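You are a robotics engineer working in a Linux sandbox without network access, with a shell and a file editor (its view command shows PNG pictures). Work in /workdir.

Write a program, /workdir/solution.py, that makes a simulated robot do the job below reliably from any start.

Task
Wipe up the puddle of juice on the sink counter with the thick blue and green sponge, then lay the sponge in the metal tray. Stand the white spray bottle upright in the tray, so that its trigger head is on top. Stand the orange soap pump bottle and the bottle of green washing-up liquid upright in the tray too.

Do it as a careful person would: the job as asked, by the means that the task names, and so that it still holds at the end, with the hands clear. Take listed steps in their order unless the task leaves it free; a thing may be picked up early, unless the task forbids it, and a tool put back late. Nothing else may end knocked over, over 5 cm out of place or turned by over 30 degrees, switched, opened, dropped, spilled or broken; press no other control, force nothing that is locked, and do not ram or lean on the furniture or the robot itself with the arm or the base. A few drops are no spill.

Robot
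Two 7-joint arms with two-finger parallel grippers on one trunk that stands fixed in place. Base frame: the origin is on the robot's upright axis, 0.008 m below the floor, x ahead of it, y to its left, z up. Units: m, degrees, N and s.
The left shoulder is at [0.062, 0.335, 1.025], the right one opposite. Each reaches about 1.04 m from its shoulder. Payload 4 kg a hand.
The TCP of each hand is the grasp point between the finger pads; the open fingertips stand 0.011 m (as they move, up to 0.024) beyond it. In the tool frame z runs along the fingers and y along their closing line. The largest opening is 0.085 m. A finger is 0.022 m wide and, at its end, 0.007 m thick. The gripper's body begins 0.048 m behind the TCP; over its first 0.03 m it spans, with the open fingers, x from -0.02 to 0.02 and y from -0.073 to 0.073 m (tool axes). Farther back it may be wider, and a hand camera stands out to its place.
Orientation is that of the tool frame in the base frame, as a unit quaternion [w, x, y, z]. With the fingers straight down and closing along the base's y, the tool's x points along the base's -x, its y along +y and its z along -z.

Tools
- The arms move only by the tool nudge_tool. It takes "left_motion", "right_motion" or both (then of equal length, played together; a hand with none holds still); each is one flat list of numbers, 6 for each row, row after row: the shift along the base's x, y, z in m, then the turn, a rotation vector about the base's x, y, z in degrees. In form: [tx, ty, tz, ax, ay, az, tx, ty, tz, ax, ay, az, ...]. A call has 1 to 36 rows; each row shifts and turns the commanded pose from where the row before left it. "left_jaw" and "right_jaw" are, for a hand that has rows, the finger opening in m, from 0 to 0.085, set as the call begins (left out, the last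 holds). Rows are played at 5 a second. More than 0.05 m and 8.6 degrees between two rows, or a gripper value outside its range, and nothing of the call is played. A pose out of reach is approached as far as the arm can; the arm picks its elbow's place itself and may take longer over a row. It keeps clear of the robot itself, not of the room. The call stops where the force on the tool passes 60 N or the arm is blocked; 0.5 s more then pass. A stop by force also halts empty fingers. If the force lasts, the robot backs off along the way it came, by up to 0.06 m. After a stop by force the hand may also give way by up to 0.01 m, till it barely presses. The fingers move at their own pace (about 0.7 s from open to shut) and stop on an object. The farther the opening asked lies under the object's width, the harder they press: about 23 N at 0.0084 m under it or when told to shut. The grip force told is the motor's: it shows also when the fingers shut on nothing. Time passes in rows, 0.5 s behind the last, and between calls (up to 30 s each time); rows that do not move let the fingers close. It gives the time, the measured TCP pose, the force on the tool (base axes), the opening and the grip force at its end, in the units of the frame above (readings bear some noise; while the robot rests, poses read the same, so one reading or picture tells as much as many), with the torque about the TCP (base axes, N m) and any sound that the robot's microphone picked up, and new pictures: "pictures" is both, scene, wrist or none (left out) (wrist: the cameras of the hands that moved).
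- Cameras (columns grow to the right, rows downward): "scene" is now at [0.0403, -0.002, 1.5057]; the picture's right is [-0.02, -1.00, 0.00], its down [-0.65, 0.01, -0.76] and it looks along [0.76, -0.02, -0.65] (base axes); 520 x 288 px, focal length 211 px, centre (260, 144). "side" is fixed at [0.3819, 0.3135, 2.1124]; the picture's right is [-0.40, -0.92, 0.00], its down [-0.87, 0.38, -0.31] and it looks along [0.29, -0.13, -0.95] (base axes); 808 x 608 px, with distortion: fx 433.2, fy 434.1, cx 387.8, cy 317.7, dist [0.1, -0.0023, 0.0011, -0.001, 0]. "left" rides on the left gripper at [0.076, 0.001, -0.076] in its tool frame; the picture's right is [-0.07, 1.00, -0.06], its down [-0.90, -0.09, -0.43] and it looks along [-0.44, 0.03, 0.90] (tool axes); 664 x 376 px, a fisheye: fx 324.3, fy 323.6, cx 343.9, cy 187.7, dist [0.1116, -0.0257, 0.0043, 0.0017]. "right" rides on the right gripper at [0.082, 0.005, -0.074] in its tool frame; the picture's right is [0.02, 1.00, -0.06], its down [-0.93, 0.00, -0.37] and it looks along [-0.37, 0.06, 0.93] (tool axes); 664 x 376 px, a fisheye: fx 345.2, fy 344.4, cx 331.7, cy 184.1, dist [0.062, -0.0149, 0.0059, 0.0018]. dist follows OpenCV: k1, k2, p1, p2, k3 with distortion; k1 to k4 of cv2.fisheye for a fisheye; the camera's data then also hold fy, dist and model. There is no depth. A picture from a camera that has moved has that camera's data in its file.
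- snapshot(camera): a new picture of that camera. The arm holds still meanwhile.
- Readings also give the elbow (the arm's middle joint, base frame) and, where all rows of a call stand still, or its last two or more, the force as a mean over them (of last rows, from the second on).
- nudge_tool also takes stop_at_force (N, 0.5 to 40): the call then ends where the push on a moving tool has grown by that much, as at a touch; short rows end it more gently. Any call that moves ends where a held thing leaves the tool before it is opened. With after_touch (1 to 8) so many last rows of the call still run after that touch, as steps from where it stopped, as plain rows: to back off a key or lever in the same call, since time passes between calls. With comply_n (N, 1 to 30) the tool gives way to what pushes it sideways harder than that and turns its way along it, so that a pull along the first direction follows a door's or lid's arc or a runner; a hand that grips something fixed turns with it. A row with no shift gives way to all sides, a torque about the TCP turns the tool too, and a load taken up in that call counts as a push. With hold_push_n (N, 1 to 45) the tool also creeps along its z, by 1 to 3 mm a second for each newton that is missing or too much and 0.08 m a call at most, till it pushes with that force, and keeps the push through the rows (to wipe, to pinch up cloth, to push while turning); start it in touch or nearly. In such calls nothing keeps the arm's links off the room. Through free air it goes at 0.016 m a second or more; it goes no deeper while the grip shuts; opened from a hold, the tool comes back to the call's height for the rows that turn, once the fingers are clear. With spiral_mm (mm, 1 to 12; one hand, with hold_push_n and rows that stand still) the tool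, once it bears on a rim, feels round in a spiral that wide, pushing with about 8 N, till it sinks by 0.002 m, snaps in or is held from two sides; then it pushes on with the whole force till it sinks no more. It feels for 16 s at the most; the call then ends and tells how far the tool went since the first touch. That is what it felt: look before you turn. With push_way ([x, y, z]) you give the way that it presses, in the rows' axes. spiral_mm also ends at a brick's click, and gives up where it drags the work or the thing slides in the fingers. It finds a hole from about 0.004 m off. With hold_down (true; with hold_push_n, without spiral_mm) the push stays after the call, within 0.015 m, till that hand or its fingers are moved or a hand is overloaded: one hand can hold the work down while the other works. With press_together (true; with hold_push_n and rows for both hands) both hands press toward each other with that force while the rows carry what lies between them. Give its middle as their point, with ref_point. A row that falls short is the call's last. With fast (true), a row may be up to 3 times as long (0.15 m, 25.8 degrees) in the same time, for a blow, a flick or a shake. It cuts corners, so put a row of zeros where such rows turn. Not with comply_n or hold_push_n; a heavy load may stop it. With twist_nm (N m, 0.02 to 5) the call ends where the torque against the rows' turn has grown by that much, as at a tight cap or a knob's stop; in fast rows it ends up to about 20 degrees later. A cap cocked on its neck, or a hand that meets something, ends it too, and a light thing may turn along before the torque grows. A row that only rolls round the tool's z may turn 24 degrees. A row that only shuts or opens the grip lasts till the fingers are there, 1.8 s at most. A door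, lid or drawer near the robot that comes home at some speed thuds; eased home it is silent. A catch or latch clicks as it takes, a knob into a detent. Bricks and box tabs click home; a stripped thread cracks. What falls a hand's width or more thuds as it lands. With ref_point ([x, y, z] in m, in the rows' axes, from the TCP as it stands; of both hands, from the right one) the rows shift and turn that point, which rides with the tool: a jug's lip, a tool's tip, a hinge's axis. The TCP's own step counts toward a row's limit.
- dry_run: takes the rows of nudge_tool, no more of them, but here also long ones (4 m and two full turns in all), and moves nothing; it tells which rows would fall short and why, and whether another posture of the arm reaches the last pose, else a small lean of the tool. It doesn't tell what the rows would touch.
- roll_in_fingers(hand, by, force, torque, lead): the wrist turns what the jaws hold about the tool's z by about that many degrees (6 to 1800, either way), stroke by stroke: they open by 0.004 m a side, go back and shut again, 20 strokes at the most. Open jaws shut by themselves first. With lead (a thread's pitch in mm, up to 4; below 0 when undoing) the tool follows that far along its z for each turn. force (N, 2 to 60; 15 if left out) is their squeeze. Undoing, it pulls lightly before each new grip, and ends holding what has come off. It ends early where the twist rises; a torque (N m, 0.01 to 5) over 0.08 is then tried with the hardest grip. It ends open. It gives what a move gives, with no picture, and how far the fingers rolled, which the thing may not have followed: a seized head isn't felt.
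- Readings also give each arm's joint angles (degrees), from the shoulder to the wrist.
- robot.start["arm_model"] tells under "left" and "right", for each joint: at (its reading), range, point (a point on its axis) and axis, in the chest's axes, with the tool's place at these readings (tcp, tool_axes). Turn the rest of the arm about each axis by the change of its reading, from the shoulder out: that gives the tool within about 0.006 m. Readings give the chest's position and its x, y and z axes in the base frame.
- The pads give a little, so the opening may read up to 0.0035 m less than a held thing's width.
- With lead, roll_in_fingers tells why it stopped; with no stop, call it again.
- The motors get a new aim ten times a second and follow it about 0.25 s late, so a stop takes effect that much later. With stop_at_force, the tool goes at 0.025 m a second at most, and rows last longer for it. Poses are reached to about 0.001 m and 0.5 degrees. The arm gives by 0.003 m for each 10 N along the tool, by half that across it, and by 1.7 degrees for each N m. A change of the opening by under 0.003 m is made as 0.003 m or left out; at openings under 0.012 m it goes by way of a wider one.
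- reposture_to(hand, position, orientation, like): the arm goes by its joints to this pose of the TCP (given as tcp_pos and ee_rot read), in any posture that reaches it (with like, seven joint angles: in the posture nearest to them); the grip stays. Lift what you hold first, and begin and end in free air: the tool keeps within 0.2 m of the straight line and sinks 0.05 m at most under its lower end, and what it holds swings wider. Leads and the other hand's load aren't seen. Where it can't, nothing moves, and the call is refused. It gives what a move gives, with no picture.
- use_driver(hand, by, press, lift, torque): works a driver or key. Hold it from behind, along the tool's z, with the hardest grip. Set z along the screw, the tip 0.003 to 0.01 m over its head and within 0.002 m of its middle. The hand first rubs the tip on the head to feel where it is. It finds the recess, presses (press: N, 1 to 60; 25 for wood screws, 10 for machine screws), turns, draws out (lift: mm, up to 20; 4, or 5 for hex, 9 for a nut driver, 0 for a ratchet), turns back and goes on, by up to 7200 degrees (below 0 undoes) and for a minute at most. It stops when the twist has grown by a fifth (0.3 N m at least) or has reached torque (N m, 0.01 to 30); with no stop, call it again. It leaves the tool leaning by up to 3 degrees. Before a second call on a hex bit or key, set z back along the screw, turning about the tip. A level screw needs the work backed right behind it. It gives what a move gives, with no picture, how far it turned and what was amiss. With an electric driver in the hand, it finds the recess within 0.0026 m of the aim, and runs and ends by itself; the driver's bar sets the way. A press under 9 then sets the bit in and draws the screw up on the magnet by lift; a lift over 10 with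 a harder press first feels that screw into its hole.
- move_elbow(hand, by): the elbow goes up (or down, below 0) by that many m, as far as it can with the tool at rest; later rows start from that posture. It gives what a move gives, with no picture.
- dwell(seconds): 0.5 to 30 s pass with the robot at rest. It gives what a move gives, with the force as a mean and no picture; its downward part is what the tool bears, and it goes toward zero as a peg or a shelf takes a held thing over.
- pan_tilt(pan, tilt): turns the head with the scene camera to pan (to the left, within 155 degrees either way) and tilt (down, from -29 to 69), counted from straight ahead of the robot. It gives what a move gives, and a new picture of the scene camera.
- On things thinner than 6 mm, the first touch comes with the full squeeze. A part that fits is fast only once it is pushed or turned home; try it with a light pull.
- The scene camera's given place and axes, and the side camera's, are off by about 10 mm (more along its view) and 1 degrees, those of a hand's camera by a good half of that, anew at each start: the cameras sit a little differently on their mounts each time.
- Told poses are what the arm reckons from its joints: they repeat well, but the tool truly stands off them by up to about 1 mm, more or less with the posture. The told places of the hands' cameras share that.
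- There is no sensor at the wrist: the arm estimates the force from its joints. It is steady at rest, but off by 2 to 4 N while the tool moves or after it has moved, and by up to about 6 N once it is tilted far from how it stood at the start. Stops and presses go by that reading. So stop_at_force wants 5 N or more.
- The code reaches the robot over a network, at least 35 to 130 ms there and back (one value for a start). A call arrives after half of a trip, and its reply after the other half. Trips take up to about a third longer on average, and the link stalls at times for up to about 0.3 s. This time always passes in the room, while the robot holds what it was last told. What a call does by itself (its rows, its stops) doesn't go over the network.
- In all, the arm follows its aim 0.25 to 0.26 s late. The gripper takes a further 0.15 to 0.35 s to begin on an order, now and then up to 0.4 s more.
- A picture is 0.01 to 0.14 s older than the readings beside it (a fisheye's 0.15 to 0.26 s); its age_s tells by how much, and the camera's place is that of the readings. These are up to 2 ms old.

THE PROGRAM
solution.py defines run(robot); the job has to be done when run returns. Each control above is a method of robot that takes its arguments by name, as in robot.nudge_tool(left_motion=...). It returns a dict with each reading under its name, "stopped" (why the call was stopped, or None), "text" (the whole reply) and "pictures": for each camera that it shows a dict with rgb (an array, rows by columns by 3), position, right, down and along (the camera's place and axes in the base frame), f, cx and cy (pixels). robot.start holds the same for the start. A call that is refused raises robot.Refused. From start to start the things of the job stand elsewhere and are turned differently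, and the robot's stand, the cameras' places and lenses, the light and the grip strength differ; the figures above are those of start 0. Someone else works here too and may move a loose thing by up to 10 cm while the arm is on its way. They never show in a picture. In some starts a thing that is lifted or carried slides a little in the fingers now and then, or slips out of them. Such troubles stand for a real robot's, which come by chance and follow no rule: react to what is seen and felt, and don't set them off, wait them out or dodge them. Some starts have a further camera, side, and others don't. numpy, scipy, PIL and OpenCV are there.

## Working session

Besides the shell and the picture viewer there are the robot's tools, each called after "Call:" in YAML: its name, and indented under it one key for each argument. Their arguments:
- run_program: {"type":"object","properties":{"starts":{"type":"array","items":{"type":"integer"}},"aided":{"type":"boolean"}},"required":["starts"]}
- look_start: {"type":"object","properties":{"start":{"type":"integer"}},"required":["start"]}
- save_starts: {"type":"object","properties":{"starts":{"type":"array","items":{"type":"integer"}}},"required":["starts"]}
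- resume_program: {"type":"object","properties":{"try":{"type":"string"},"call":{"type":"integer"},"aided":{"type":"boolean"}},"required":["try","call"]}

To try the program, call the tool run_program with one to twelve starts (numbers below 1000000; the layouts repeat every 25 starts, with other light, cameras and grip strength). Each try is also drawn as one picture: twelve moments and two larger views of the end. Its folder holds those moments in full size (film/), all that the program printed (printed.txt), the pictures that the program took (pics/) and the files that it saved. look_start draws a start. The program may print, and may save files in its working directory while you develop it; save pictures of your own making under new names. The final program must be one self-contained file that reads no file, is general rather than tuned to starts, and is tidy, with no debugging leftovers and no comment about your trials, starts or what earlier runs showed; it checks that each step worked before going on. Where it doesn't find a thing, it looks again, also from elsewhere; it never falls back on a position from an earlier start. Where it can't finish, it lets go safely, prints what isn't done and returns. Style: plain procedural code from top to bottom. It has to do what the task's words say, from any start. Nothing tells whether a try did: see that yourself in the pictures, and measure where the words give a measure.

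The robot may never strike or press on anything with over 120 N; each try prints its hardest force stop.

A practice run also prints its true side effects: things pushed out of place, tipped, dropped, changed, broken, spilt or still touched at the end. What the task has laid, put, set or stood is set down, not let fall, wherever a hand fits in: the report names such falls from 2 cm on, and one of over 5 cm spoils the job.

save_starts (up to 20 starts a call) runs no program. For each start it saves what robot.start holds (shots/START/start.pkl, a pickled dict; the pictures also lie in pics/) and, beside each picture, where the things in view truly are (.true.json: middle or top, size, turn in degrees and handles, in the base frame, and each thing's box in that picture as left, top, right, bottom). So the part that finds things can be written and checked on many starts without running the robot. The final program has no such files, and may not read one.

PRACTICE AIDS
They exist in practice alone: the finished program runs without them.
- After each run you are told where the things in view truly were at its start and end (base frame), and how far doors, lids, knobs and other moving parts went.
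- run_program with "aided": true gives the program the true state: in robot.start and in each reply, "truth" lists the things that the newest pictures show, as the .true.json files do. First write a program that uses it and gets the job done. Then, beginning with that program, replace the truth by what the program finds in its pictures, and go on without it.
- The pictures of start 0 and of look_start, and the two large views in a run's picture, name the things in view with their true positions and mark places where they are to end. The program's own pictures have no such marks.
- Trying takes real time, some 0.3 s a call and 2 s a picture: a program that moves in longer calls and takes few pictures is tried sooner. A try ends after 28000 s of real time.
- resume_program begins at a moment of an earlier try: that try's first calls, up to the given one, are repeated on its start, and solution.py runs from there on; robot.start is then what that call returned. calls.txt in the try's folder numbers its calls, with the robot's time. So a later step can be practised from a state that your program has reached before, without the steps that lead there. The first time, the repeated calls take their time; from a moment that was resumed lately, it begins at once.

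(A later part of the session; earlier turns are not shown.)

```bash
cd /workdir && cat src/55_plan.py
```

```text
# ---------------------------------------------------------------- planning to move a thing

def grasps(point, headings, pitches, width, opening, cost, skews=((0, 0, 0),), short=0.008):
    """Ways to pinch a thing at a point of its own frame. With a skew the hand comes turned by
    that much, and the thing turns into line as the fingers close."""
    result = []
    for heading, pitch, roll in grid(headings, pitches, (0, 180)):
        axes = tool_axes(heading, pitch) @ turn_about_z(roll)
        result += [SimpleNamespace(arrival=backed(pose(point, turn(skew) @ axes), short),
                                   grip=backed(pose(point, axes), short), width=width, opening=opening,
                                   cost=cost + 0.6 * (roll > 0)) for skew in skews if pitch < 90 or roll == 0]
    return result


def lying_grasps(name, height, width):
    """Ways to pinch a lying bottle by its neck. A hand that leans aside opens less, to stay off the counter."""
    result = []
    for lean in (-40, -30, -15, 0, 15, 30, 40):
        for grasp in grasps((0, 0, height), (lean - 90, lean + 90), (-50, -35, -15, 12, 25, 40, 55, 68), width,
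                            width + 0.042 - 0.0008 * abs(lean), abs(lean) / 15, short=0.008 + 0.0002 * abs(lean)):
            boxes, points = hand_boxes(grasp.opening), transform(np.linalg.inv(grasp.grip), BULK[name])[:, None]
            if not ((points > boxes[:, 0] - 0.002) & (points < boxes[:, 1] + 0.002)).all(2).any():
                result.append(grasp)
    return result


# The fingers stay clear of the trigger and the pump; headings count from the nozzle or the spout.
GRASPS = {
    SPONGE: [grasp for lean in (0, 8, 16, 24, 32) for grasp in grasps(
        (0, 0, 0.024), (0, 180), (60, 70, 80, 90), 0.048, OPEN, lean / 25, {(lean, 0, 0), (-lean, 0, 0)})],
    SPRAY: (grasps((0, 0, 0.252), [0], range(10, 91, 10), 0.024, 0.07, 0)
            + grasps((0, 0, 0.252), [180], range(50, 91, 10), 0.024, 0.07, 0)
            + grasps((0.01, 0, 0.254), [180], range(10, 41, 10), 0.024, 0.07, 0.2)
            + grasps((0, 0, 0.197), range(-30, 31, 15), [8], 0.029, 0.075, 0.1)
            + grasps((0, 0, 0.196), (-45, 45), [8], 0.029, 0.075, 0.3)
            + grasps((0, 0, 0.185), (-105, -90, -75, -60, 60, 75, 90, 105), [10], 0.036, 0.07, 0.8)),
    SOAP: (grasps((0, 0, 0.13), np.arange(0, 360, 15) - 127, [12], 0.026, 0.075, 0.2)
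           + grasps((0, 0, 0.13), np.arange(-105, 106, 15) - 127, [20], 0.026, 0.075, 0)
           + grasps((0, 0, 0.13), np.arange(-75, 76, 15) - 127, [32], 0.026, 0.075, 0)
           + grasps((0, 0, 0.13), np.arange(-30, 31, 15) - 127, (45, 60), 0.026, 0.075, 0.2)),
    LIQUID: grasps((0, 0, 0.19), range(0, 360, 15), (12, 22, 35, 50, 70), 0.031, 0.075, 0),
}
LYING_GRASPS = {SPRAY: lying_grasps(SPRAY, 0.185, 0.034), SOAP: lying_grasps(SOAP, 0.13, 0.026),
                LIQUID: lying_grasps(LIQUID, 0.19, 0.031)}


def level_of(name, poses):
    """The height of a thing's lowest point."""
    return transform(poses, corners(SHAPES[name]))[..., 2].min(-1)


def at_level(name, poses, height):
    return shifted(poses, np.multiply.outer(height - level_of(name, poses), UP))


def upright(place):
    """The pose with the least turn that brings the thing's top up."""
    axis = np.cross(place[:3, 2], UP)
    return pose(place[:3, 3], turn(axis / (length(axis) + 1e-9) * tilt_of(place)) @ place[:3, :3])


def settled(world, name, place):
    """The pose with the least turn in which the thing can rest, standing or lying."""
    rests = [pose(axes=rest[:3, :3]) for rest in resting_poses(world, name, True)]
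    rest = min(rests, key=lambda rest: tilt_of(place @ rest.T))
    return upright(place @ rest.T) @ rest


def make_goals(poses, costs, sweep=((0, 0, 0),)):
    """Where a thing may go and at what cost; the sweep is a way that it has to slide from there."""
    return SimpleNamespace(poses=poses, costs=costs, sweep=pose(sweep))


def free_corners(world, name):
    """The corners of the tray that no other thing stands near."""
    taken = [(place - world.things[TRAY])[:3, 3] @ world.things[TRAY][:3, :2] for other, place in world.things.items()
             if other not in (name, TRAY) and depth_in_tray(world, place[:3, 3]) > 0]
    return [corner for corner in TRAY_CORNERS if not any((spot * corner > 0).all() for spot in taken)]


def tray_goals(world, name, wanted):
    """Upright poses near some corners of the tray."""
    table = grid(np.arange(0, 360, 15), (0.024, 0.045, 0.08, 0.12), (0.024, 0.045), range(len(wanted)))
    spins, insets, corner = turn_about_z(table[:, 0]), table[:, 1:3], np.array(wanted)[np.int32(table[:, 3])]
    footprints = (SHAPES[name][0][1] @ np.swapaxes(spins, 1, 2)).max(1)[:, :2]
    spots = corner * (corners(world.shapes[TRAY]).max(0)[:2] - footprints - insets)
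    poses = world.things[TRAY] @ pose(np.c_[spots, np.full(len(spots), TRAY_FLOOR)], spins)
    depth = poses[:, :3, 3] @ world.wallward - world.front
    return make_goals(poses, 6 * insets.sum(1) + (3 * depth if name == SPONGE else 5 * ramp(depth, 0.02, -0.03)))


def rim_distance(world, name, poses):
    """How far the foot of a thing, or all of it if it lies, keeps from the tray's rim, seen from above."""
    points = SHAPES[name][0][1] if tilt_of(poses[0]) < 45 else BULK[name][::5]
    depths = depth_in_tray(world, transform(poses, points))
    return np.maximum(depths.min(1), -depths.max(1))


def spare_goals(world, name, places, extra_cost):
    """Poses on level ground, shifted and turned from these places, for setting a thing down in between."""
    offsets = np.linspace(-1, 1, 19)
    table = grid(*[0.42 * offsets * abs(offsets) ** 0.5] * 2, [0], np.arange(0, 360, 45))
    poses = np.concatenate([pose(at_level(name, place, world.height)[:3, 3] + table[:, :3],
                                 turn_about_z(table[:, 3]) @ place[:3, :3]) for place in places])
    middles = transform(poses, [SHAPES[name][0][1].mean(0)])[:, 0]
    poses[:, 2, 3] += TRAY_FLOOR * (depth_in_tray(world, middles) > 0)
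    clear = np.concatenate([rim_distance(world, name, part) for part in np.split(poses, len(places))])
    clear = np.minimum(clear - 0.004, middles @ world.wallward - world.front - 0.02)
    costs = cramp(np.minimum(clear, ROOM)) + 10 * (clear < 0) + extra_cost(poses)
    best = np.argsort(costs)[:400]
    return make_goals(poses[best], costs[best])


def carry_paths(world, hold, tool, goal):
    """Ways for a hand to lift its thing and bring it above a goal; the direct one comes first."""
    end = goal @ hold.grip
    middle, across = blend(tool, end, [0.5])[0], direction(heading_of((end - tool)[:3, 3]) + 90)
    inward = -0.12 * direction(heading_of(middle[:3, 3] - world.arms[hold.hand].shoulder))
    detours = [([], LIFT), ([], 0.07), ([shifted(tool, inward)], LIFT), ([shifted(end, inward)], LIFT)]
    detours += [([shifted(middle, aside * across)], LIFT) for aside in (-0.16, -0.07, 0.07, 0.16)]
    return [np.r_[[tool], at_level(hold.name, steps([tool, *via, end]) @ np.linalg.inv(hold.grip),
                                   world.height + height) @ hold.grip] for via, height in detours]


def plan_carry(world, hold, joints, tool, goals):
    """The way from this tool pose to the best of the goals, for a thing in the hand. The goals are
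    judged in stages, the cheapest first: by the reach, by the room there, and by the way there."""
    arm, points, things = world.arms[hold.hand], obstacles(world, hold.name), obstacles(world, hold.name, rim=False)

    def crowding(tools, opening):
        cost = (hand_cramp(world, hold.hand, tools, opening, points)
                + cramp(gaps(world, BOXES[hold.name], tools @ np.linalg.inv(hold.grip), things)))
        return np.minimum(cost, 2 * HOPELESS)

    def cost_along(tools):
        away = ramp(length((tools - tool)[:, :2, 3]), 0.005, 0.05)
        return away * (crowding(tools, hold.width) + np.minimum(strain(arm, tools, hold.name), 10) / 2)

    ends = goals.poses[:, None] @ goals.sweep @ hold.grip
    ends = np.concatenate([ends, backed(ends[:, -1:], 0.06)], 1)
    stations = np.concatenate([ends, shifted(ends[:, :1], LIFT * UP)], 1)
    spins = turn_between(tool, ends[:, 0])
    costs = goals.costs + strain(arm, stations, hold.name).max(1) + length(spins) / 300
    best, judged, tried = SimpleNamespace(cost=np.inf), set(), 0
    while costs.min() < min(best.cost, HOPELESS) and len(judged) < 80 and tried < min(2 + best.cost / 4, 8):
        index = np.argmin(costs)
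        alike = (length(spins - spins[index]) < 20) & (length((goals.poses - goals.poses[index])[:, :3, 3]) < 0.04)
        if index not in judged:
            judged.add(index)
            extra = crowding(ends[index], hold.width + 0.025).max()
            costs[index] += extra
            costs[alike] += 0.2 * (extra > 10)
            continue
        paths = carry_paths(world, hold, tool, goals.poses[index])
        direct = cost_along(steps(paths[0])).max() < 0.3
        way = best_path(world, hold.hand, joints, paths[:1] if direct else paths, cost_along, points)
        if way.cost + costs[index] < best.cost and track(arm, way.joints, steps([way.path[-1], *ends[index]])):
            best = SimpleNamespace(cost=way.cost + costs[index], path=way.path, goal=goals.poses[index])
        costs[alike] += 0.3
        costs[index], tried = np.inf, tried + 1
    return best


def plan_pick(world, name, goals, effort=4):
    """The best hand and grasp for bringing a thing to one of the goals, and the way there."""
    place, points, options = world.things[name], obstacles(world, name), []
    choices = LYING_GRASPS[name] if name in BOTTLES and tilt_of(place) > 45 else GRASPS[name]
    arrivals = place @ np.array([grasp.arrival for grasp in choices])
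    for hand in HANDS:
        arm = world.arms[hand]
        stations = np.stack([arrivals, backed(arrivals, HOVER), shifted(arrivals, LIFT * UP)], 1)
        for grasp, tools, cost in zip(choices, stations, strain(arm, stations, name).max(1)):
            if np.isfinite(cost):
                cost += (grasp.cost + hand_cramp(world, hand, tools[:2], grasp.opening, points).max()
                         + length(turn_between(forward(arm, ready_joints(arm, tools[1]))[0], tools[0])) / 200)
                least = np.min(goals.costs + strain(arm, goals.poses @ grasp.grip, name))
                options.append((cost + least, cost, hand, grasp, tools[0]))
    best, found = SimpleNamespace(cost=np.inf), 0
    for bound, cost, hand, grasp, arrival in sorted(options, key=lambda option: option[0])[:16]:
        if found >= effort:
            break
        route = plan_route(world, hand, backed(arrival, HOVER), grasp.opening)
        closed_in = route.path is not None and track(world.arms[hand], route.joints, steps([route.path[-1], arrival]))
        if closed_in:
            hold = SimpleNamespace(name=name, hand=hand, grip=grasp.grip, taken=grasp.grip, width=grasp.width)
            carry = plan_carry(world, hold, closed_in[0], arrival, goals)
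            found += (carry.cost < HOPELESS) / max(1, carry.cost / 2)
            if cost + route.cost + carry.cost < best.cost:
                best = SimpleNamespace(cost=cost + route.cost + carry.cost, hold=hold, opening=grasp.opening,
                                       route=route.path, arrival=arrival, goal=carry.goal)
    return best


def choose_corner(world, names, later):
    """Which of these things goes into which corner of the tray now, so that the later ones fit too.
    The corner is None if there is no direct way."""
    choices = []
    for name in names:
        for corner in free_corners(world, name):
            plan = plan_pick(world, name, tray_goals(world, name, [corner]), effort=1)
            if plan.cost < HOPELESS:
                after = SimpleNamespace(**dict(vars(world), things={**world.things, name: plan.goal}))
                rest = [plan_pick(after, other, tray_goals(after, other, free_corners(after, other)), effort=1).cost
                        for other in later if other != name]
                choices.append((plan.cost + np.minimum(rest, HOPELESS).sum() + names.index(name), name, corner))
    return min(choices)[1:] if choices else (names[0], None)
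```

```bash
cd /workdir && cat src/70_job.py
```

```text
# ---------------------------------------------------------------- handling a thing

def pick(world, name, goals):
    """Takes a thing with a grasp that suits the goals, and looks at it twice more on the way in."""
    plan, before = plan_pick(world, name, goals), world.things[name]
    if plan.cost > HOPELESS:
        raise RuntimeError("there is no safe way to take the " + name)
    hand = plan.hold.hand
    swing(world, hand, plan.route[0])
    go(world, hand, plan.route, **{hand + "_jaw": plan.opening})
    for far, near in ((0.08, 0.05), (0.04, 0.02)):
        if name not in refresh(world, look(world)):
            raise RuntimeError("the " + name + " isn't where it was")
        place = world.things[name]
        if name in (SOAP, LIQUID) and tilt_of(place) < 10:
            place = pose(place[:3, 3], before[:3, :3])
        if length((place - before)[:3, 3]) > 0.018 or length(turn_between(before, place)) > 20:
            raise RuntimeError("the " + name + " has been moved")
        arrival = place @ np.linalg.inv(before) @ plan.arrival
        go(world, hand, [backed(arrival, far), backed(arrival, near)], 0.015)
    move(world, hand, [arrival], 0.005, stop_at_force=12)
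    if length((tool_pose(world.reading, hand) - arrival)[:3, 3]) > 0.008:
        raise RuntimeError("the fingers didn't get around the " + name)
    width = set_jaw(world, hand, SPONGE_SQUEEZE if name == SPONGE else 0)
    if not (grips(world, hand) and 0.018 < width < plan.hold.width + 0.015):
        raise RuntimeError("the fingers didn't close on the " + name + " as they should")
    world.hold = plan.hold


def grips(world, hand):
    """Whether the fingers press on something."""
    return world.reading[hand + "_width"] > 0.004 and world.reading[hand + "_grip_force"] > 1.5


def inspect_hold(world):
    """Checks that the thing is still in the hand and how it sits there, and updates the others.
    Gives the pictures."""
    hold = world.hold
    if not grips(world, hold.hand):
        raise RuntimeError("the " + hold.name + " slipped out of the fingers")
    views = look(world)
    world.things[hold.name] = locate_in_hand(world, hold, views)
    hold.grip = np.linalg.inv(world.things[hold.name]) @ tool_pose(world.reading, hold.hand)
    refresh(world, views)
    return views


def next_leg(world, path):
    """The part of a carrying path up to the next halt: after the lift, before the tray's rim, or
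    after a hand's breadth, but never over the rim."""
    hold, path = world.hold, steps(path, 0.015, 4)
    places = path @ np.linalg.inv(hold.grip)
    lifted = level_of(hold.name, places) - world.height - LIFT
    clear = rim_distance(world, hold.name, places) > 0.015
    for index in range(2, len(path) - 3):
        if clear[index] and lifted[index] > -0.003 and (lifted[0] < -0.015 or not clear[index + 1] or index > 8):
            return path[:index + 1]
    return path


def carry(world, goals):
    """Brings the held thing gently over one of the goals, and gives that goal. The hold is
    inspected at every halt; a thing that has slid in the fingers is carried no farther."""
    hold = world.hold
    outline = corners(SHAPES[hold.name])
    for _ in range(20):
        raise_elbow(world, hold.hand)
        now = tool_pose(world.reading, hold.hand)
        place = now @ np.linalg.inv(hold.grip)
        plan = plan_carry(world, hold, joint_angles(world.reading, hold.hand), now, goals())
        if plan.cost > HOPELESS:
            break
        if length((transform(plan.goal, outline) - transform(place, outline))[:, :2]).max() < 0.022:
            go(world, hold.hand, [shifted(plan.goal, max((place - plan.goal)[2, 3], 0.008) * UP) @ hold.grip], 0.01)
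            return plan.goal
        leg = next_leg(world, plan.path)
        for stretch in np.array_split(leg, len(leg) // 15 + 1):
            raise_elbow(world, hold.hand)
            go(world, hold.hand, stretch, 0.02)
        inspect_hold(world)
        if (hold.grip - hold.taken)[2, 3] > 0.013:
            hold.taken = hold.grip
            raise RuntimeError("the " + hold.name + " has slid in the fingers")
    raise RuntimeError("there is no safe way to carry the " + hold.name)


def touch_down(world, goal):
    """Lowers the held thing onto the surface under it."""
    hold = world.hold
    if not move(world, hold.hand, [shifted(goal @ hold.grip, -0.02 * UP)], 0.004, stop_at_force=6):
        raise RuntimeError("the " + hold.name + " didn't touch down")


def release(world, hand):
    """Opens the fingers and draws them away."""
    world.hold = None
    set_jaw(world, hand, min(world.reading[hand + "_width"] + 0.034, OPEN))
    move(world, hand, [backed(tool_pose(world.reading, hand), 0.085)], 0.02)


def set_down(world, goals):
    """Brings the held thing to one of the goals, and lets go once it rests there."""
    name, hand = world.hold.name, world.hold.hand
    for _ in range(3):
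        goal = carry(world, goals)
        touch_down(world, goal)
        inspect_hold(world)
        place = world.things[name]
        rest = at_level(name, settled(world, name, place), level_of(name, goal))
        if length(turn_between(place, rest)) < (25 if name == SPONGE else 6) and (place - rest)[2, 3] < 0.013:
            world.things[name] = rest
            release(world, hand)
            return
    raise RuntimeError("the " + name + " doesn't come to rest")


def let_go(world):
    """After trouble: sets down what is held, and frees the fingers."""
    if world.hold and grips(world, world.hold.hand):
        name, hand = world.hold.name, world.hold.hand
        try:
            inspect_hold(world)
            place = settled(world, name, world.things[name])
            goals = spare_goals(world, name, [place], lambda poses: 80 * length((poses - place)[:, :2, 3])
                                + 0.08 * length(turn_between(place, poses)))
            set_down(world, lambda: goals)
        except (RuntimeError, world.robot.Refused):
            move(world, hand, [shifted(tool_pose(world.reading, hand), -2 * LIFT * UP)], 0.004, stop_at_force=8)
    for hand in HANDS:
        if grips(world, hand) or world.hold and world.hold.hand == hand:
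            release(world, hand)


# ---------------------------------------------------------------- the steps of the job

def wipe(world):
    """Takes the sponge, sets it down beside the puddle and presses it to and fro across it,
    until no juice is seen any more."""
    puddle, middle = world.puddle, world.puddle.outline.mean(0)
    end = length(puddle.outline - middle).max()
    lane = max(end - 0.025, 0.01)
    strokes = np.array([(0, -end - 0.045, 0), (0, end, 0), (lane, end, 0), (lane, -end, 0), (-lane, -end, 0),
                        (-lane, end, 0), (0, end, 0), (0, -end, 0)])
    sweep = strokes - strokes[0]

    def goals():
        poses = pose(middle, turn_about_z(np.arange(0, 360, 15))) @ pose(strokes[0])
        on_tray = depth_in_tray(world, transform(poses[:, None] @ pose(sweep), corners(SHAPES[SPONGE])))
        return make_goals(poses, cramp(np.minimum(-on_tray.max((1, 2)), ROOM)), sweep)

    pick(world, SPONGE, goals())
    for _ in range(3):
        goal, hand = carry(world, goals), world.hold.hand
        above = tool_pose(world.reading, hand)
        touch_down(world, goal)
        path = shifted(tool_pose(world.reading, hand), sweep @ goal[:3, :3].T)
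        if move(world, hand, path, 0.02, hold_push_n=8, push_way=[0, 0, -1]):
            raise RuntimeError(world.reading["stopped"])
        go(world, hand, [shifted(tool_pose(world.reading, hand), 0.03 * UP), above], 0.02)
        stained = redness(world, inspect_hold(world), puddle.outline) > max(0.6 * puddle.tint, 0.04)
        puddle.wiped, puddle.gone = True, stained.sum() < 0.02 * len(stained)
        if puddle.gone:
            break


def put_in_tray(world, name, corner=None):
    """Takes a thing, unless it is in the hand already, and sets it down upright in the tray."""
    def goals():
        result = tray_goals(world, name, TRAY_CORNERS)
        result.costs += 1.5 * np.resize([corner not in (None, other) for other in TRAY_CORNERS], len(result.costs))
        return result

    if not world.hold:
        pick(world, name, goals())
    set_down(world, goals)


def handy_goals(world, name):
    place, arm = world.things[name], world.arms

    def extra_cost(poses):
        tops = transform(poses, [GRASPS[name][0].grip[:3, 3]])[:, 0]
        reach = np.min([length((tops - arm.shoulder)[:, :2]) for arm in world.arms.values()], 0)
        lying = 3 + 4 * ramp(reach, 0.5, 0.7) + 2 * ramp(poses[:, :3, 2] @ world.wallward, 0.7, -0.7)
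        return (10 * ramp(-depth_in_tray(world, tops), 0.15, 0.45) + 10 * ramp(length((poses - place)[:, :2, 3]), 0.06, 0)
                + lying * (poses[:, 2, 2] < 0.5))

    return spare_goals(world, name, [upright(place), place], extra_cost)


def bring_nearer(world, name):
    """Moves a thing to where it can be taken with a better grasp."""
    goals = handy_goals(world, name)
    pick(world, name, goals)
    set_down(world, lambda: goals)


def in_tray(world, name):
    if name not in world.things or TRAY not in world.things:
        return False
    place = world.things[name]
    return (depth_in_tray(world, transform(place, SHAPES[name][0][1])).min() > -0.004
            and (name == SPONGE or tilt_of(place) < 10))


def work(world):
    """Does the steps in their order. After each, and after any trouble, it takes stock and goes on
    with what is still to do; a thing that keeps failing waits until the others are done."""
    attempts = dict.fromkeys((SPONGE,) + BOTTLES, 0)
    while TRAY in world.things:
        wet = world.puddle and not world.puddle.wiped
        left = [name for name in attempts if name in world.things and attempts[name] < ATTEMPTS
                and (name == SPONGE and wet or not in_tray(world, name))]
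        if not left:
            break
        left = [name for name in left if attempts[name] < ATTEMPTS - 3] or left
        name = left[0]
        try:
            if name == SPONGE and wet:
                wipe(world)
                put_in_tray(world, name)
            else:
                name, corner = choose_corner(world, left if name == SOAP else [name], left)
                if corner:
                    put_in_tray(world, name, corner)
                else:
                    bring_nearer(world, name)
        except (RuntimeError, world.robot.Refused) as trouble:
            print("Trouble:", trouble)
            let_go(world)
        attempts[name] += 1
        for hand in HANDS:
            park(world, hand)
        take_stock(world, look(world))


def run(robot):
    start = robot.start
    world = SimpleNamespace(robot=robot, reading=start, facing=start["head pan, tilt"][0], hold=None, puddle=None,
                            arms={hand: arm_from_model(start, hand) for hand in HANDS}, things={}, shapes=dict(SHAPES),
                            mounts={camera: np.eye(4) for camera in ("scene",) + HANDS}, casts={})
    survey(world)
    work(world)
    undone = [] if world.puddle and world.puddle.gone else ["the puddle isn't wiped up"]
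    undone += ["the " + name + " isn't in the tray as asked" for name in (SPONGE,) + BOTTLES if not in_tray(world, name)]
    print("Not done: " + "; ".join(undone) + "." if undone else "Done.")
```

```bash
cd /workdir && cat src/10_geometry.py src/15_shapes.py src/20_robot.py src/50_room.py
```

```text
"""Wipes up the puddle with the sponge and puts the sponge and three bottles into the tray.

The things are found by fitting simple solid models to the colours in the pictures. Every
move is planned against those models, and every step is checked by sight or touch.
Poses are 4 x 4 matrices in the base frame; lengths are in metres, angles in degrees.
"""
from types import SimpleNamespace

import cv2
import numpy as np
from scipy import ndimage
from scipy.spatial import cKDTree
from scipy.spatial.transform import Rotation

HANDS = ("left", "right")
SIDE = {"left": 1, "right": -1}
OTHER = {"left": "right", "right": "left"}
SPONGE, TRAY, TOWEL = "sponge", "tray", "paper towel"
SPRAY, SOAP, LIQUID = "spray bottle", "soap bottle", "washing-up liquid"
BOTTLES = (SPRAY, SOAP, LIQUID)
UP = np.array([0.0, 0.0, 1.0])
OPEN = 0.085                    # widest opening of the fingers
RIM, TRAY_FLOOR = 0.025, 0.004  # heights of the tray above the counter
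LIFT = 0.046                    # height above the counter at which things are carried
SPONGE_SQUEEZE = 0.044          # opening with which the soft sponge is held
HOVER = 0.1                     # distance from which the hand looks at a thing before it closes in
ROOM = 0.05                     # clearance beyond which more is of no use
HOPELESS = 25                   # cost from which on a plan is given up
ATTEMPTS = 9                    # how often a thing is tried at the most
TRAY_CORNERS = ((1, 1), (1, -1), (-1, 1), (-1, -1))


# ---------------------------------------------------------------- geometry

def pose(position=(0, 0, 0), axes=np.eye(3)):
    """One pose or a stack of poses from positions and rotation matrices."""
    position, axes = np.asarray(position, float), np.asarray(axes, float)
    result = np.zeros(np.broadcast_shapes(position.shape[:-1], axes.shape[:-2]) + (4, 4))
    result[..., :3, :3], result[..., :3, 3], result[..., 3, 3] = axes, position, 1
    return result


def turn(vector):
    return Rotation.from_rotvec(vector, degrees=True).as_matrix()


def turn_about_z(angle):
    return turn(np.multiply.outer(angle, UP))


def turn_between(first, second):
    """The rotation vector that turns the first pose into the second."""
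    return Rotation.from_matrix(second[..., :3, :3] @ first[:3, :3].T).as_rotvec(degrees=True)


def transform(poses, points):
    return np.asarray(points) @ np.swapaxes(poses[..., :3, :3], -1, -2) + poses[..., None, :3, 3]


def shifted(poses, shift):
    return pose(poses[..., :3, 3] + shift, poses[..., :3, :3])


def blend(first, second, shares):
    """Poses on the straight way from one pose to another."""
    shares = np.asarray(shares, float)[:, None]
    return pose(first[:3, 3] + shares * (second[:3, 3] - first[:3, 3]),
                turn(shares * turn_between(first, second)) @ first[:3, :3])


def steps(path, shift=0.04, spin=8):
    """Poses along a path, no more than this shift and turn apart."""
    result = [[path[0]]]
    for first, second in zip(path, path[1:]):
        count = int(np.ceil(max(length((second - first)[:3, 3]) / shift, length(turn_between(first, second)) / spin)))
        if count:
            result.append(blend(first, second, np.arange(1, count + 1) / count))
    return np.concatenate(result)


def backed(poses, distance):
    """Tool poses drawn back along the fingers."""
    return poses @ pose(-distance * UP)


def heading_of(vector):
    return np.degrees(np.arctan2(vector[..., 1], vector[..., 0]))


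def direction(heading):
    return turn_about_z(heading)[..., 0]


def wrap(angle):
    return (angle + 180) % 360 - 180


def length(vectors):
    return np.linalg.norm(vectors, axis=-1)


def tilt_of(thing_pose):
    return np.degrees(np.arccos(np.clip(thing_pose[2, 2], -1, 1)))


def tool_axes(heading, pitch):
    """Fingers along a heading and pitched down, closing level, with the camera on top."""
    level = np.array([[0, 0, 1], [0, -1, 0], [1, 0, 0]], float)
    return turn_about_z(heading) @ turn(np.multiply.outer(pitch, [0, 1, 0])) @ level


def grid(*axes):
    return np.stack(np.meshgrid(*axes, indexing="ij"), -1).reshape(-1, len(axes)).astype(float)


def climb(score, start, strides, rounds):
    """Pattern search for a maximum; the strides are halved in each round."""
    best = np.array(start, float)
    top = score(best)
    for halvings in range(rounds):
        for _ in range(12):
            before = best
            for move in np.diag(strides) / 2 ** halvings:
                for trial in (best + move, best - move):
                    value = score(trial)
                    if value > top:
                        best, top = trial, value
                        break
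            if best is before:
                break
            value = score(2 * best - before)
            if value > top:
                best, top = 2 * best - before, value
    return best, top


# ---------------------------------------------------------------- shapes of the things
# A shape is a list of convex parts (colour, corner points). Its origin is the middle of its
# foot, z points to its top and x lies along its broad side.

def ovals(*rings):
    """Points of a solid with oval sections, each given as height, half width and half depth."""
    around = direction(np.arange(0, 360, 22.5))
    return np.concatenate([around * (wide, deep, 0) + UP * height for height, wide, deep in rings])


def cylinder(low, high, radius):
    return ovals((low, radius, radius), (high, radius, radius))


def slab(half_depth, *outline):
    return np.array([(x, y, z) for x, z in outline for y in (-half_depth, half_depth)])


def block(half_length, half_width, low, high, rounding):
    around = direction(np.arange(15, 360, 30))
    outline = np.sign(around) * (half_length - rounding, half_width - rounding, 0) + around * rounding
    return np.r_[outline + UP * low, outline + UP * high]


def tray_shape(size):
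    return [("clear", block(size / 2, size * 0.361, 0, 0.02, 0.005)),
            ("grey", block(size / 2, size * 0.361, RIM - 0.001, RIM, 0.005))]


SHAPES = {
    TRAY: tray_shape(0.36),
    TOWEL: [("white", cylinder(0.02, 0.28, 0.046)),
            ("white", slab(0.008, (0, 0.28), (0.075, 0.28), (0.16, 0.125), (0.03, 0.1))),
            ("white", slab(0.008, (0.16, 0.125), (0.215, 0.02), (0.205, 0.005), (0.03, 0.1))),
            ("clear", cylinder(0, 0.02, 0.08)),
            ("clear", cylinder(0.28, 0.312, 0.012))],
    SPONGE: [("foam", block(0.045, 0.03, 0, 0.023, 0.005)),
             ("green", block(0.045, 0.03, 0.024, 0.032, 0.005))],
    SPRAY: [("label", ovals((0, 0.048, 0.026), (0.008, 0.0515, 0.029), (0.1, 0.052, 0.029))),
            ("white", ovals((0.1, 0.052, 0.029), (0.115, 0.049, 0.028), (0.13, 0.042, 0.025),
                            (0.183, 0.0138, 0.0138))),
            ("white", cylinder(0.183, 0.208, 0.0135)),
            ("teal", cylinder(0.208, 0.227, 0.016)),
            ("teal", cylinder(0.227, 0.24, 0.0105)),
            ("teal", slab(0.0075, (0.031, 0.244), (0.039, 0.246), (0.045, 0.222), (0.038, 0.222))),
            ("teal", slab(0.0075, (0.045, 0.222), (0.038, 0.222), (0.036, 0.203), (0.042, 0.203))),
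            ("teal", slab(0.008, (0.045, 0.252), (0.058, 0.252), (0.058, 0.268), (0.045, 0.268))),
            ("white", slab(0.012, (0.045, 0.248), (0.045, 0.27), (-0.022, 0.268), (-0.032, 0.258),
                           (-0.02, 0.238), (0.015, 0.24))),
            ("white", slab(0.012, (-0.032, 0.258), (-0.04, 0.233), (-0.035, 0.227), (-0.02, 0.238)))],
    SOAP: [("orange", ovals((0, 0.026, 0.017), (0.008, 0.0305, 0.0205), (0.058, 0.033, 0.0225),
                            (0.102, 0.0245, 0.018), (0.12, 0.013, 0.013))),
           ("orange", cylinder(0.12, 0.138, 0.013)),
           ("clear", cylinder(0.138, 0.162, 0.004)),
           ("orange", cylinder(0.162, 0.172, 0.012)),
           ("orange", slab(0.0035, (0, 0.164), (0.038, 0.164), (0.038, 0.171), (0, 0.171)) @ turn_about_z(127))],
    LIQUID: [("glossy green", ovals((0, 0.04, 0.023), (0.01, 0.042, 0.0248), (0.099, 0.042, 0.0248))),
             ("green", ovals((0.099, 0.042, 0.0248))),
             ("plastic", ovals((0.099, 0.044, 0.0265), (0.12, 0.044, 0.0265), (0.135, 0.04, 0.024),
                               (0.176, 0.0135, 0.0135))),
             ("cap", cylinder(0.176, 0.203, 0.015))],
}


def corners(shape):
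    return np.concatenate([points for _, points in shape])


def filled(shape, spacing=0.013):
    """Points that fill a shape."""
    shares = np.linspace(0, 1, 15)[:, None, None, None]
    points = np.concatenate([(part + shares * (part[:, None] - part)).reshape(-1, 3) for _, part in shape])
    return points[np.unique(np.round(points / spacing) @ [1, 1e3, 1e6], return_index=True)[1]]


BULK = {name: filled(shape) for name, shape in SHAPES.items() if name != TRAY}
BOXES = {name: np.array([(part.min(0), part.max(0)) for _, part in shape]) for name, shape in SHAPES.items()}

WEIGHT = {SPONGE: 0.3, SPRAY: 8.0, SOAP: 2.7, LIQUID: 3.5}  # newtons

# ---------------------------------------------------------------- the robot's body

def tool_pose(reading, hand):
    w, x, y, z = reading[hand + "_ee_rot"]
    return pose(reading[hand + "_tcp_pos"], Rotation.from_quat([x, y, z, w]).as_matrix())


def joint_angles(reading, hand):
    return np.array(reading[hand + "_joint angles"])


def arm_from_model(start, hand):
    model, chest = start["arm_model"][hand], np.array(start["chest position"])
    arm = SimpleNamespace(at=np.array(model["at"]), limits=np.array(model["range"]),
                          points=chest + model["point"], axes=np.array(model["axis"]),
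                          tool=pose(chest + model["tcp"], np.transpose(model["tool_axes"])))
    tool, points, axes = forward(arm, np.zeros(7))
    arm.shoulder = np.array([*points[0, :2], points[1, 2]])
    arm.upper, arm.fore, arm.hand = np.diff([*points[1::2, 2], tool[2, 3]])
    arm.signs = np.sign(axes.sum(1))
    return arm


def forward(arm, joints):
    """The tool pose, and a point and the axis of each joint."""
    chain, points, axes = np.eye(4), [], []
    for point, axis, spin in zip(arm.points, arm.axes, turn(arm.axes * (joints - arm.at)[:, None])):
        points.append(chain[:3, :3] @ point + chain[:3, 3])
        axes.append(chain[:3, :3] @ axis)
        chain = chain @ pose(point - spin @ point, spin)
    return chain @ arm.tool, np.array(points), np.array(axes)


def fingertip(opening):
    """How far the fingertips stand beyond the TCP; the fingers swing on links."""
    return 0.057 * np.sqrt(1 - (opening / 0.114 - 0.094) ** 2) - 0.0323


def hand_boxes(opening):
    """The hand as boxes (lowest and highest corner) in the tool frame; the pads come first."""
    half, tip = opening / 2, fingertip(opening)
    finger = [[(-0.011, half, tip - 0.0375), (0.011, half + 0.0075, tip)],
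              [(-0.008, half, tip - 0.04), (0.008, half + 0.014, tip - 0.01)],
              [(-0.0195, half, tip - 0.055), (0.0195, half + 0.014, tip - 0.038)],
              [(-0.014, half + 0.01, -0.08), (0.014, half + 0.032, tip - 0.044)]]
    boxes = [np.sort(np.array(box) * (1, side, 1), 0) for box in finger for side in (1, -1)]
    boxes += [[(-0.02, -0.05, -0.08), (0.02, 0.05, -0.048)],
              [(-0.02, -0.07, -0.11), (0.02, 0.07, -0.056)],
              [(-0.038, -0.043, -0.15), (0.038, 0.043, -0.072)],
              [(0.03, -0.025, -0.115), (0.105, 0.025, -0.062)],
              [(0.03, -0.05, -0.175), (0.085, 0.05, -0.135)],
              [(-0.044, -0.044, -0.35), (0.044, 0.044, -0.14)]]
    return np.array(boxes)



# ---------------------------------------------------------------- reach and room

def wrist_and_elbow(arm, poses):
    """Where they are for these tool poses if the elbow is held high."""
    wrist = poses[..., :3, 3] - arm.hand * poses[..., :3, 2]
    span = length(wrist - arm.shoulder)[..., None]
    line = (wrist - arm.shoulder) / span
    rise = UP - line * line[..., 2:]
    back = (span ** 2 + arm.fore ** 2 - arm.upper ** 2) / (2 * span)
    return wrist, wrist - back * line + np.sqrt(np.maximum(arm.fore ** 2 - back ** 2, 0)) * rise / length(rise)[..., None]


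def strain(arm, poses, name):
    """How awkward tool poses are for an arm that holds a thing: nearly stretched or folded, the wrist
    straight or sharply bent, or too great a load on the shoulder. Infinite if they are out of reach."""
    wrist, elbow = wrist_and_elbow(arm, poses)
    bend = np.degrees(np.arccos(np.clip(np.sum((wrist - elbow) * poses[..., :3, 2], -1) / arm.fore, -1, 1)))
    span = length(wrist - arm.shoulder)
    slack = arm.upper + arm.fore - span
    moment = 20 * (elbow + wrist - 2 * arm.shoulder) + (12.5 + WEIGHT[name]) * (poses[..., :3, 3] - arm.shoulder)
    cost = (ramp(slack, 0.06, 0.008) ** 2 + ramp(span, 0.42, 0.27) ** 2 + ramp(bend, 70, 112) ** 2
            + ramp(bend, 22, 5) ** 2 + 10 * ramp(length(moment[..., :2]), 33, 38) ** 3)
    return np.where((slack > 0.008) & (span > 0.27) & (bend < 112) & (poses[..., 2, 2] < 0.1), cost, np.inf)


def limbs(shoulder, wrist, elbow):
    """Points along the upper arm and the forearm."""
    return np.concatenate([np.linspace((shoulder + elbow) / 2, elbow, 4, axis=-2), np.linspace(elbow, wrist, 6, axis=-2)], -2)


def track(arm, joints, path):
    """The joint angles at the end of a path and points along the arm on the way, if the joints
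    always move as little as they can and the elbow is kept up. None if the arm can't follow."""
    limits, passed = arm.limits + (4, -4), []
    if abs(joints[2]) < 55:
        limits[2] = -35, 35
    for target in path:
        for _ in range(12):
            tool, points, axes = forward(arm, joints)
            miss = np.r_[(target - tool)[:3, 3], np.radians(turn_between(tool, target))]
            if length(miss) < 0.004:
                break
            slopes = np.r_[np.cross(axes, tool[:3, 3] - points).T, axes.T]
            change = np.degrees(slopes.T @ np.linalg.solve(slopes @ slopes.T + 1e-5 * np.eye(6), miss))
            if abs(joints[2]) >= limits[2, 1] and change[2] * joints[2] > 0:
                slopes[:, 2] = 0
                change = np.degrees(slopes.T @ np.linalg.solve(slopes @ slopes.T + 1e-5 * np.eye(6), miss))
            joints = np.clip(joints + change / max(1, length(change) / 20), *limits.T)
        else:
            return None
        passed.append(limbs(*points[[1, 5, 3]]))
    return joints, np.array(passed)


def obstacles(world, without=None, rim=True):
    """Points of the things on the counter."""
    points = [transform(place, BULK[name]) for name, place in world.things.items() if name not in (TRAY, without)]
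    if rim:
        outline = corners(world.shapes[TRAY])[-12:] - 0.01 * UP
        points.append(transform(world.things[TRAY], np.concatenate(np.linspace(outline, np.roll(outline, 1, 0), 20))))
    return cKDTree(np.concatenate(points))


def gaps(world, boxes, poses, points):
    """For each pose of some boxes, their distance to the nearest point or the wall, up to ROOM."""
    low, high = boxes.min((0, 1)) - ROOM, boxes.max((0, 1)) + ROOM
    middles = transform(poses, [(low + high) / 2])[:, 0]
    nearby = points.query_ball_point(middles.mean(0), length(middles - middles.mean(0)).max() + length(high - low) / 2)
    local = np.swapaxes(poses[:, :3, :3], 1, 2) @ (points.data[nearby].T - poses[:, :3, 3:])
    near = ((local > low[:, None]) & (local < high[:, None])).all(1)
    local = np.swapaxes(local, 1, 2)[near][:, None]
    distances = length(np.maximum(np.maximum(boxes[:, 0] - local, local - boxes[:, 1]), 0)).min(1)
    result = np.minimum(world.back + 0.01 - extent(boxes, poses, world.wallward), ROOM)
    np.minimum.at(result, np.nonzero(near)[0], distances)
    return result


def extent(boxes, poses, way):
    """For each pose of some boxes, how far they reach in a direction."""
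    return (boxes * (way @ poses[:, :3, :3])[:, None, None]).max(2).sum(2).max(1) + poses[:, :3, 3] @ way


def cramp(gap):
    """The cost of passing something at this distance."""
    return 3 * (1 - np.maximum(gap, 0) / ROOM) ** 3 + 20 * ramp(gap, 0.008, 0)


def arm_cramp(world, arm_points, points):
    distances, _ = points.query(arm_points, distance_upper_bound=2 * ROOM)
    distances = np.minimum(distances, np.maximum(arm_points[..., 2] - world.height,
                                                 world.front - 0.05 - arm_points @ world.wallward))
    return cramp(np.minimum(distances.min(1) - 0.05, ROOM))


def hand_cramp(world, hand, poses, opening, points):
    """The cost of having the hand and arm at these poses; infinite if they meet the counter."""
    arm, boxes = world.arms[hand], hand_boxes(opening)
    cost = (cramp(gaps(world, boxes, poses, points))
            + arm_cramp(world, limbs(arm.shoulder, *wrist_and_elbow(arm, poses)), points))
    return np.where(-extent(boxes, poses, -UP) > world.height + 0.001, cost, np.inf)


def best_path(world, hand, joints, paths, cost_along, points):
    """The cheapest of these paths that the arm can follow, with its cost and last joint angles."""
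    options = []
    for path in map(steps, paths):
        costs = cost_along(path)
        options.append((costs.max() + costs.mean() + length(np.diff(path[:, :3, 3], axis=0)).sum(), path))
    best = SimpleNamespace(cost=np.inf, path=None, joints=joints)
    for cost, path in sorted(options, key=lambda option: option[0]):
        tracked = cost < best.cost and track(world.arms[hand], joints, path)
        if tracked:
            cost += arm_cramp(world, tracked[1], points).max() + ramp(abs(tracked[0][::2]).max(), 120, 175)
            if cost < best.cost:
                best = SimpleNamespace(cost=cost, path=path, joints=tracked[0])
    return best


def ready_joints(arm, place):
    """A posture high over the things that faces a tool pose, with the elbow up and the wrist unwound."""
    inward = arm.signs[0] * heading_of(wrist_and_elbow(arm, place)[0] - arm.shoulder)
    return np.array([min(inward, 45), 5, 0, 45, 0, 85, 0])


def plan_route(world, hand, place, opening, joints=None):
    """A way for the empty hand from high up to a pose among the things, or, given its joint
    angles there, the way back up."""
    arm, points = world.arms[hand], obstacles(world)
    top = forward(arm, ready_joints(arm, place))[0]
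    vias = [place, backed(place, 0.08)]
    for height in (0.1, 0.25):
        reach = wrist_and_elbow(arm, place)[0] + height * UP - arm.shoulder
        vias.append(shifted(place, height * UP - max(1 - (arm.upper + arm.fore - 0.03) / length(reach), 0) * reach))
    if joints is None:
        joints, paths = ready_joints(arm, place), [[top, via, place] for via in vias]
    else:
        paths = [[place, via, pose(top[:3, 3], end[:3, :3])] for end in blend(top, place, (0, 0.5, 1)) for via in vias]
    return best_path(world, hand, joints, paths, lambda path: hand_cramp(world, hand, path, opening, points), points)
```

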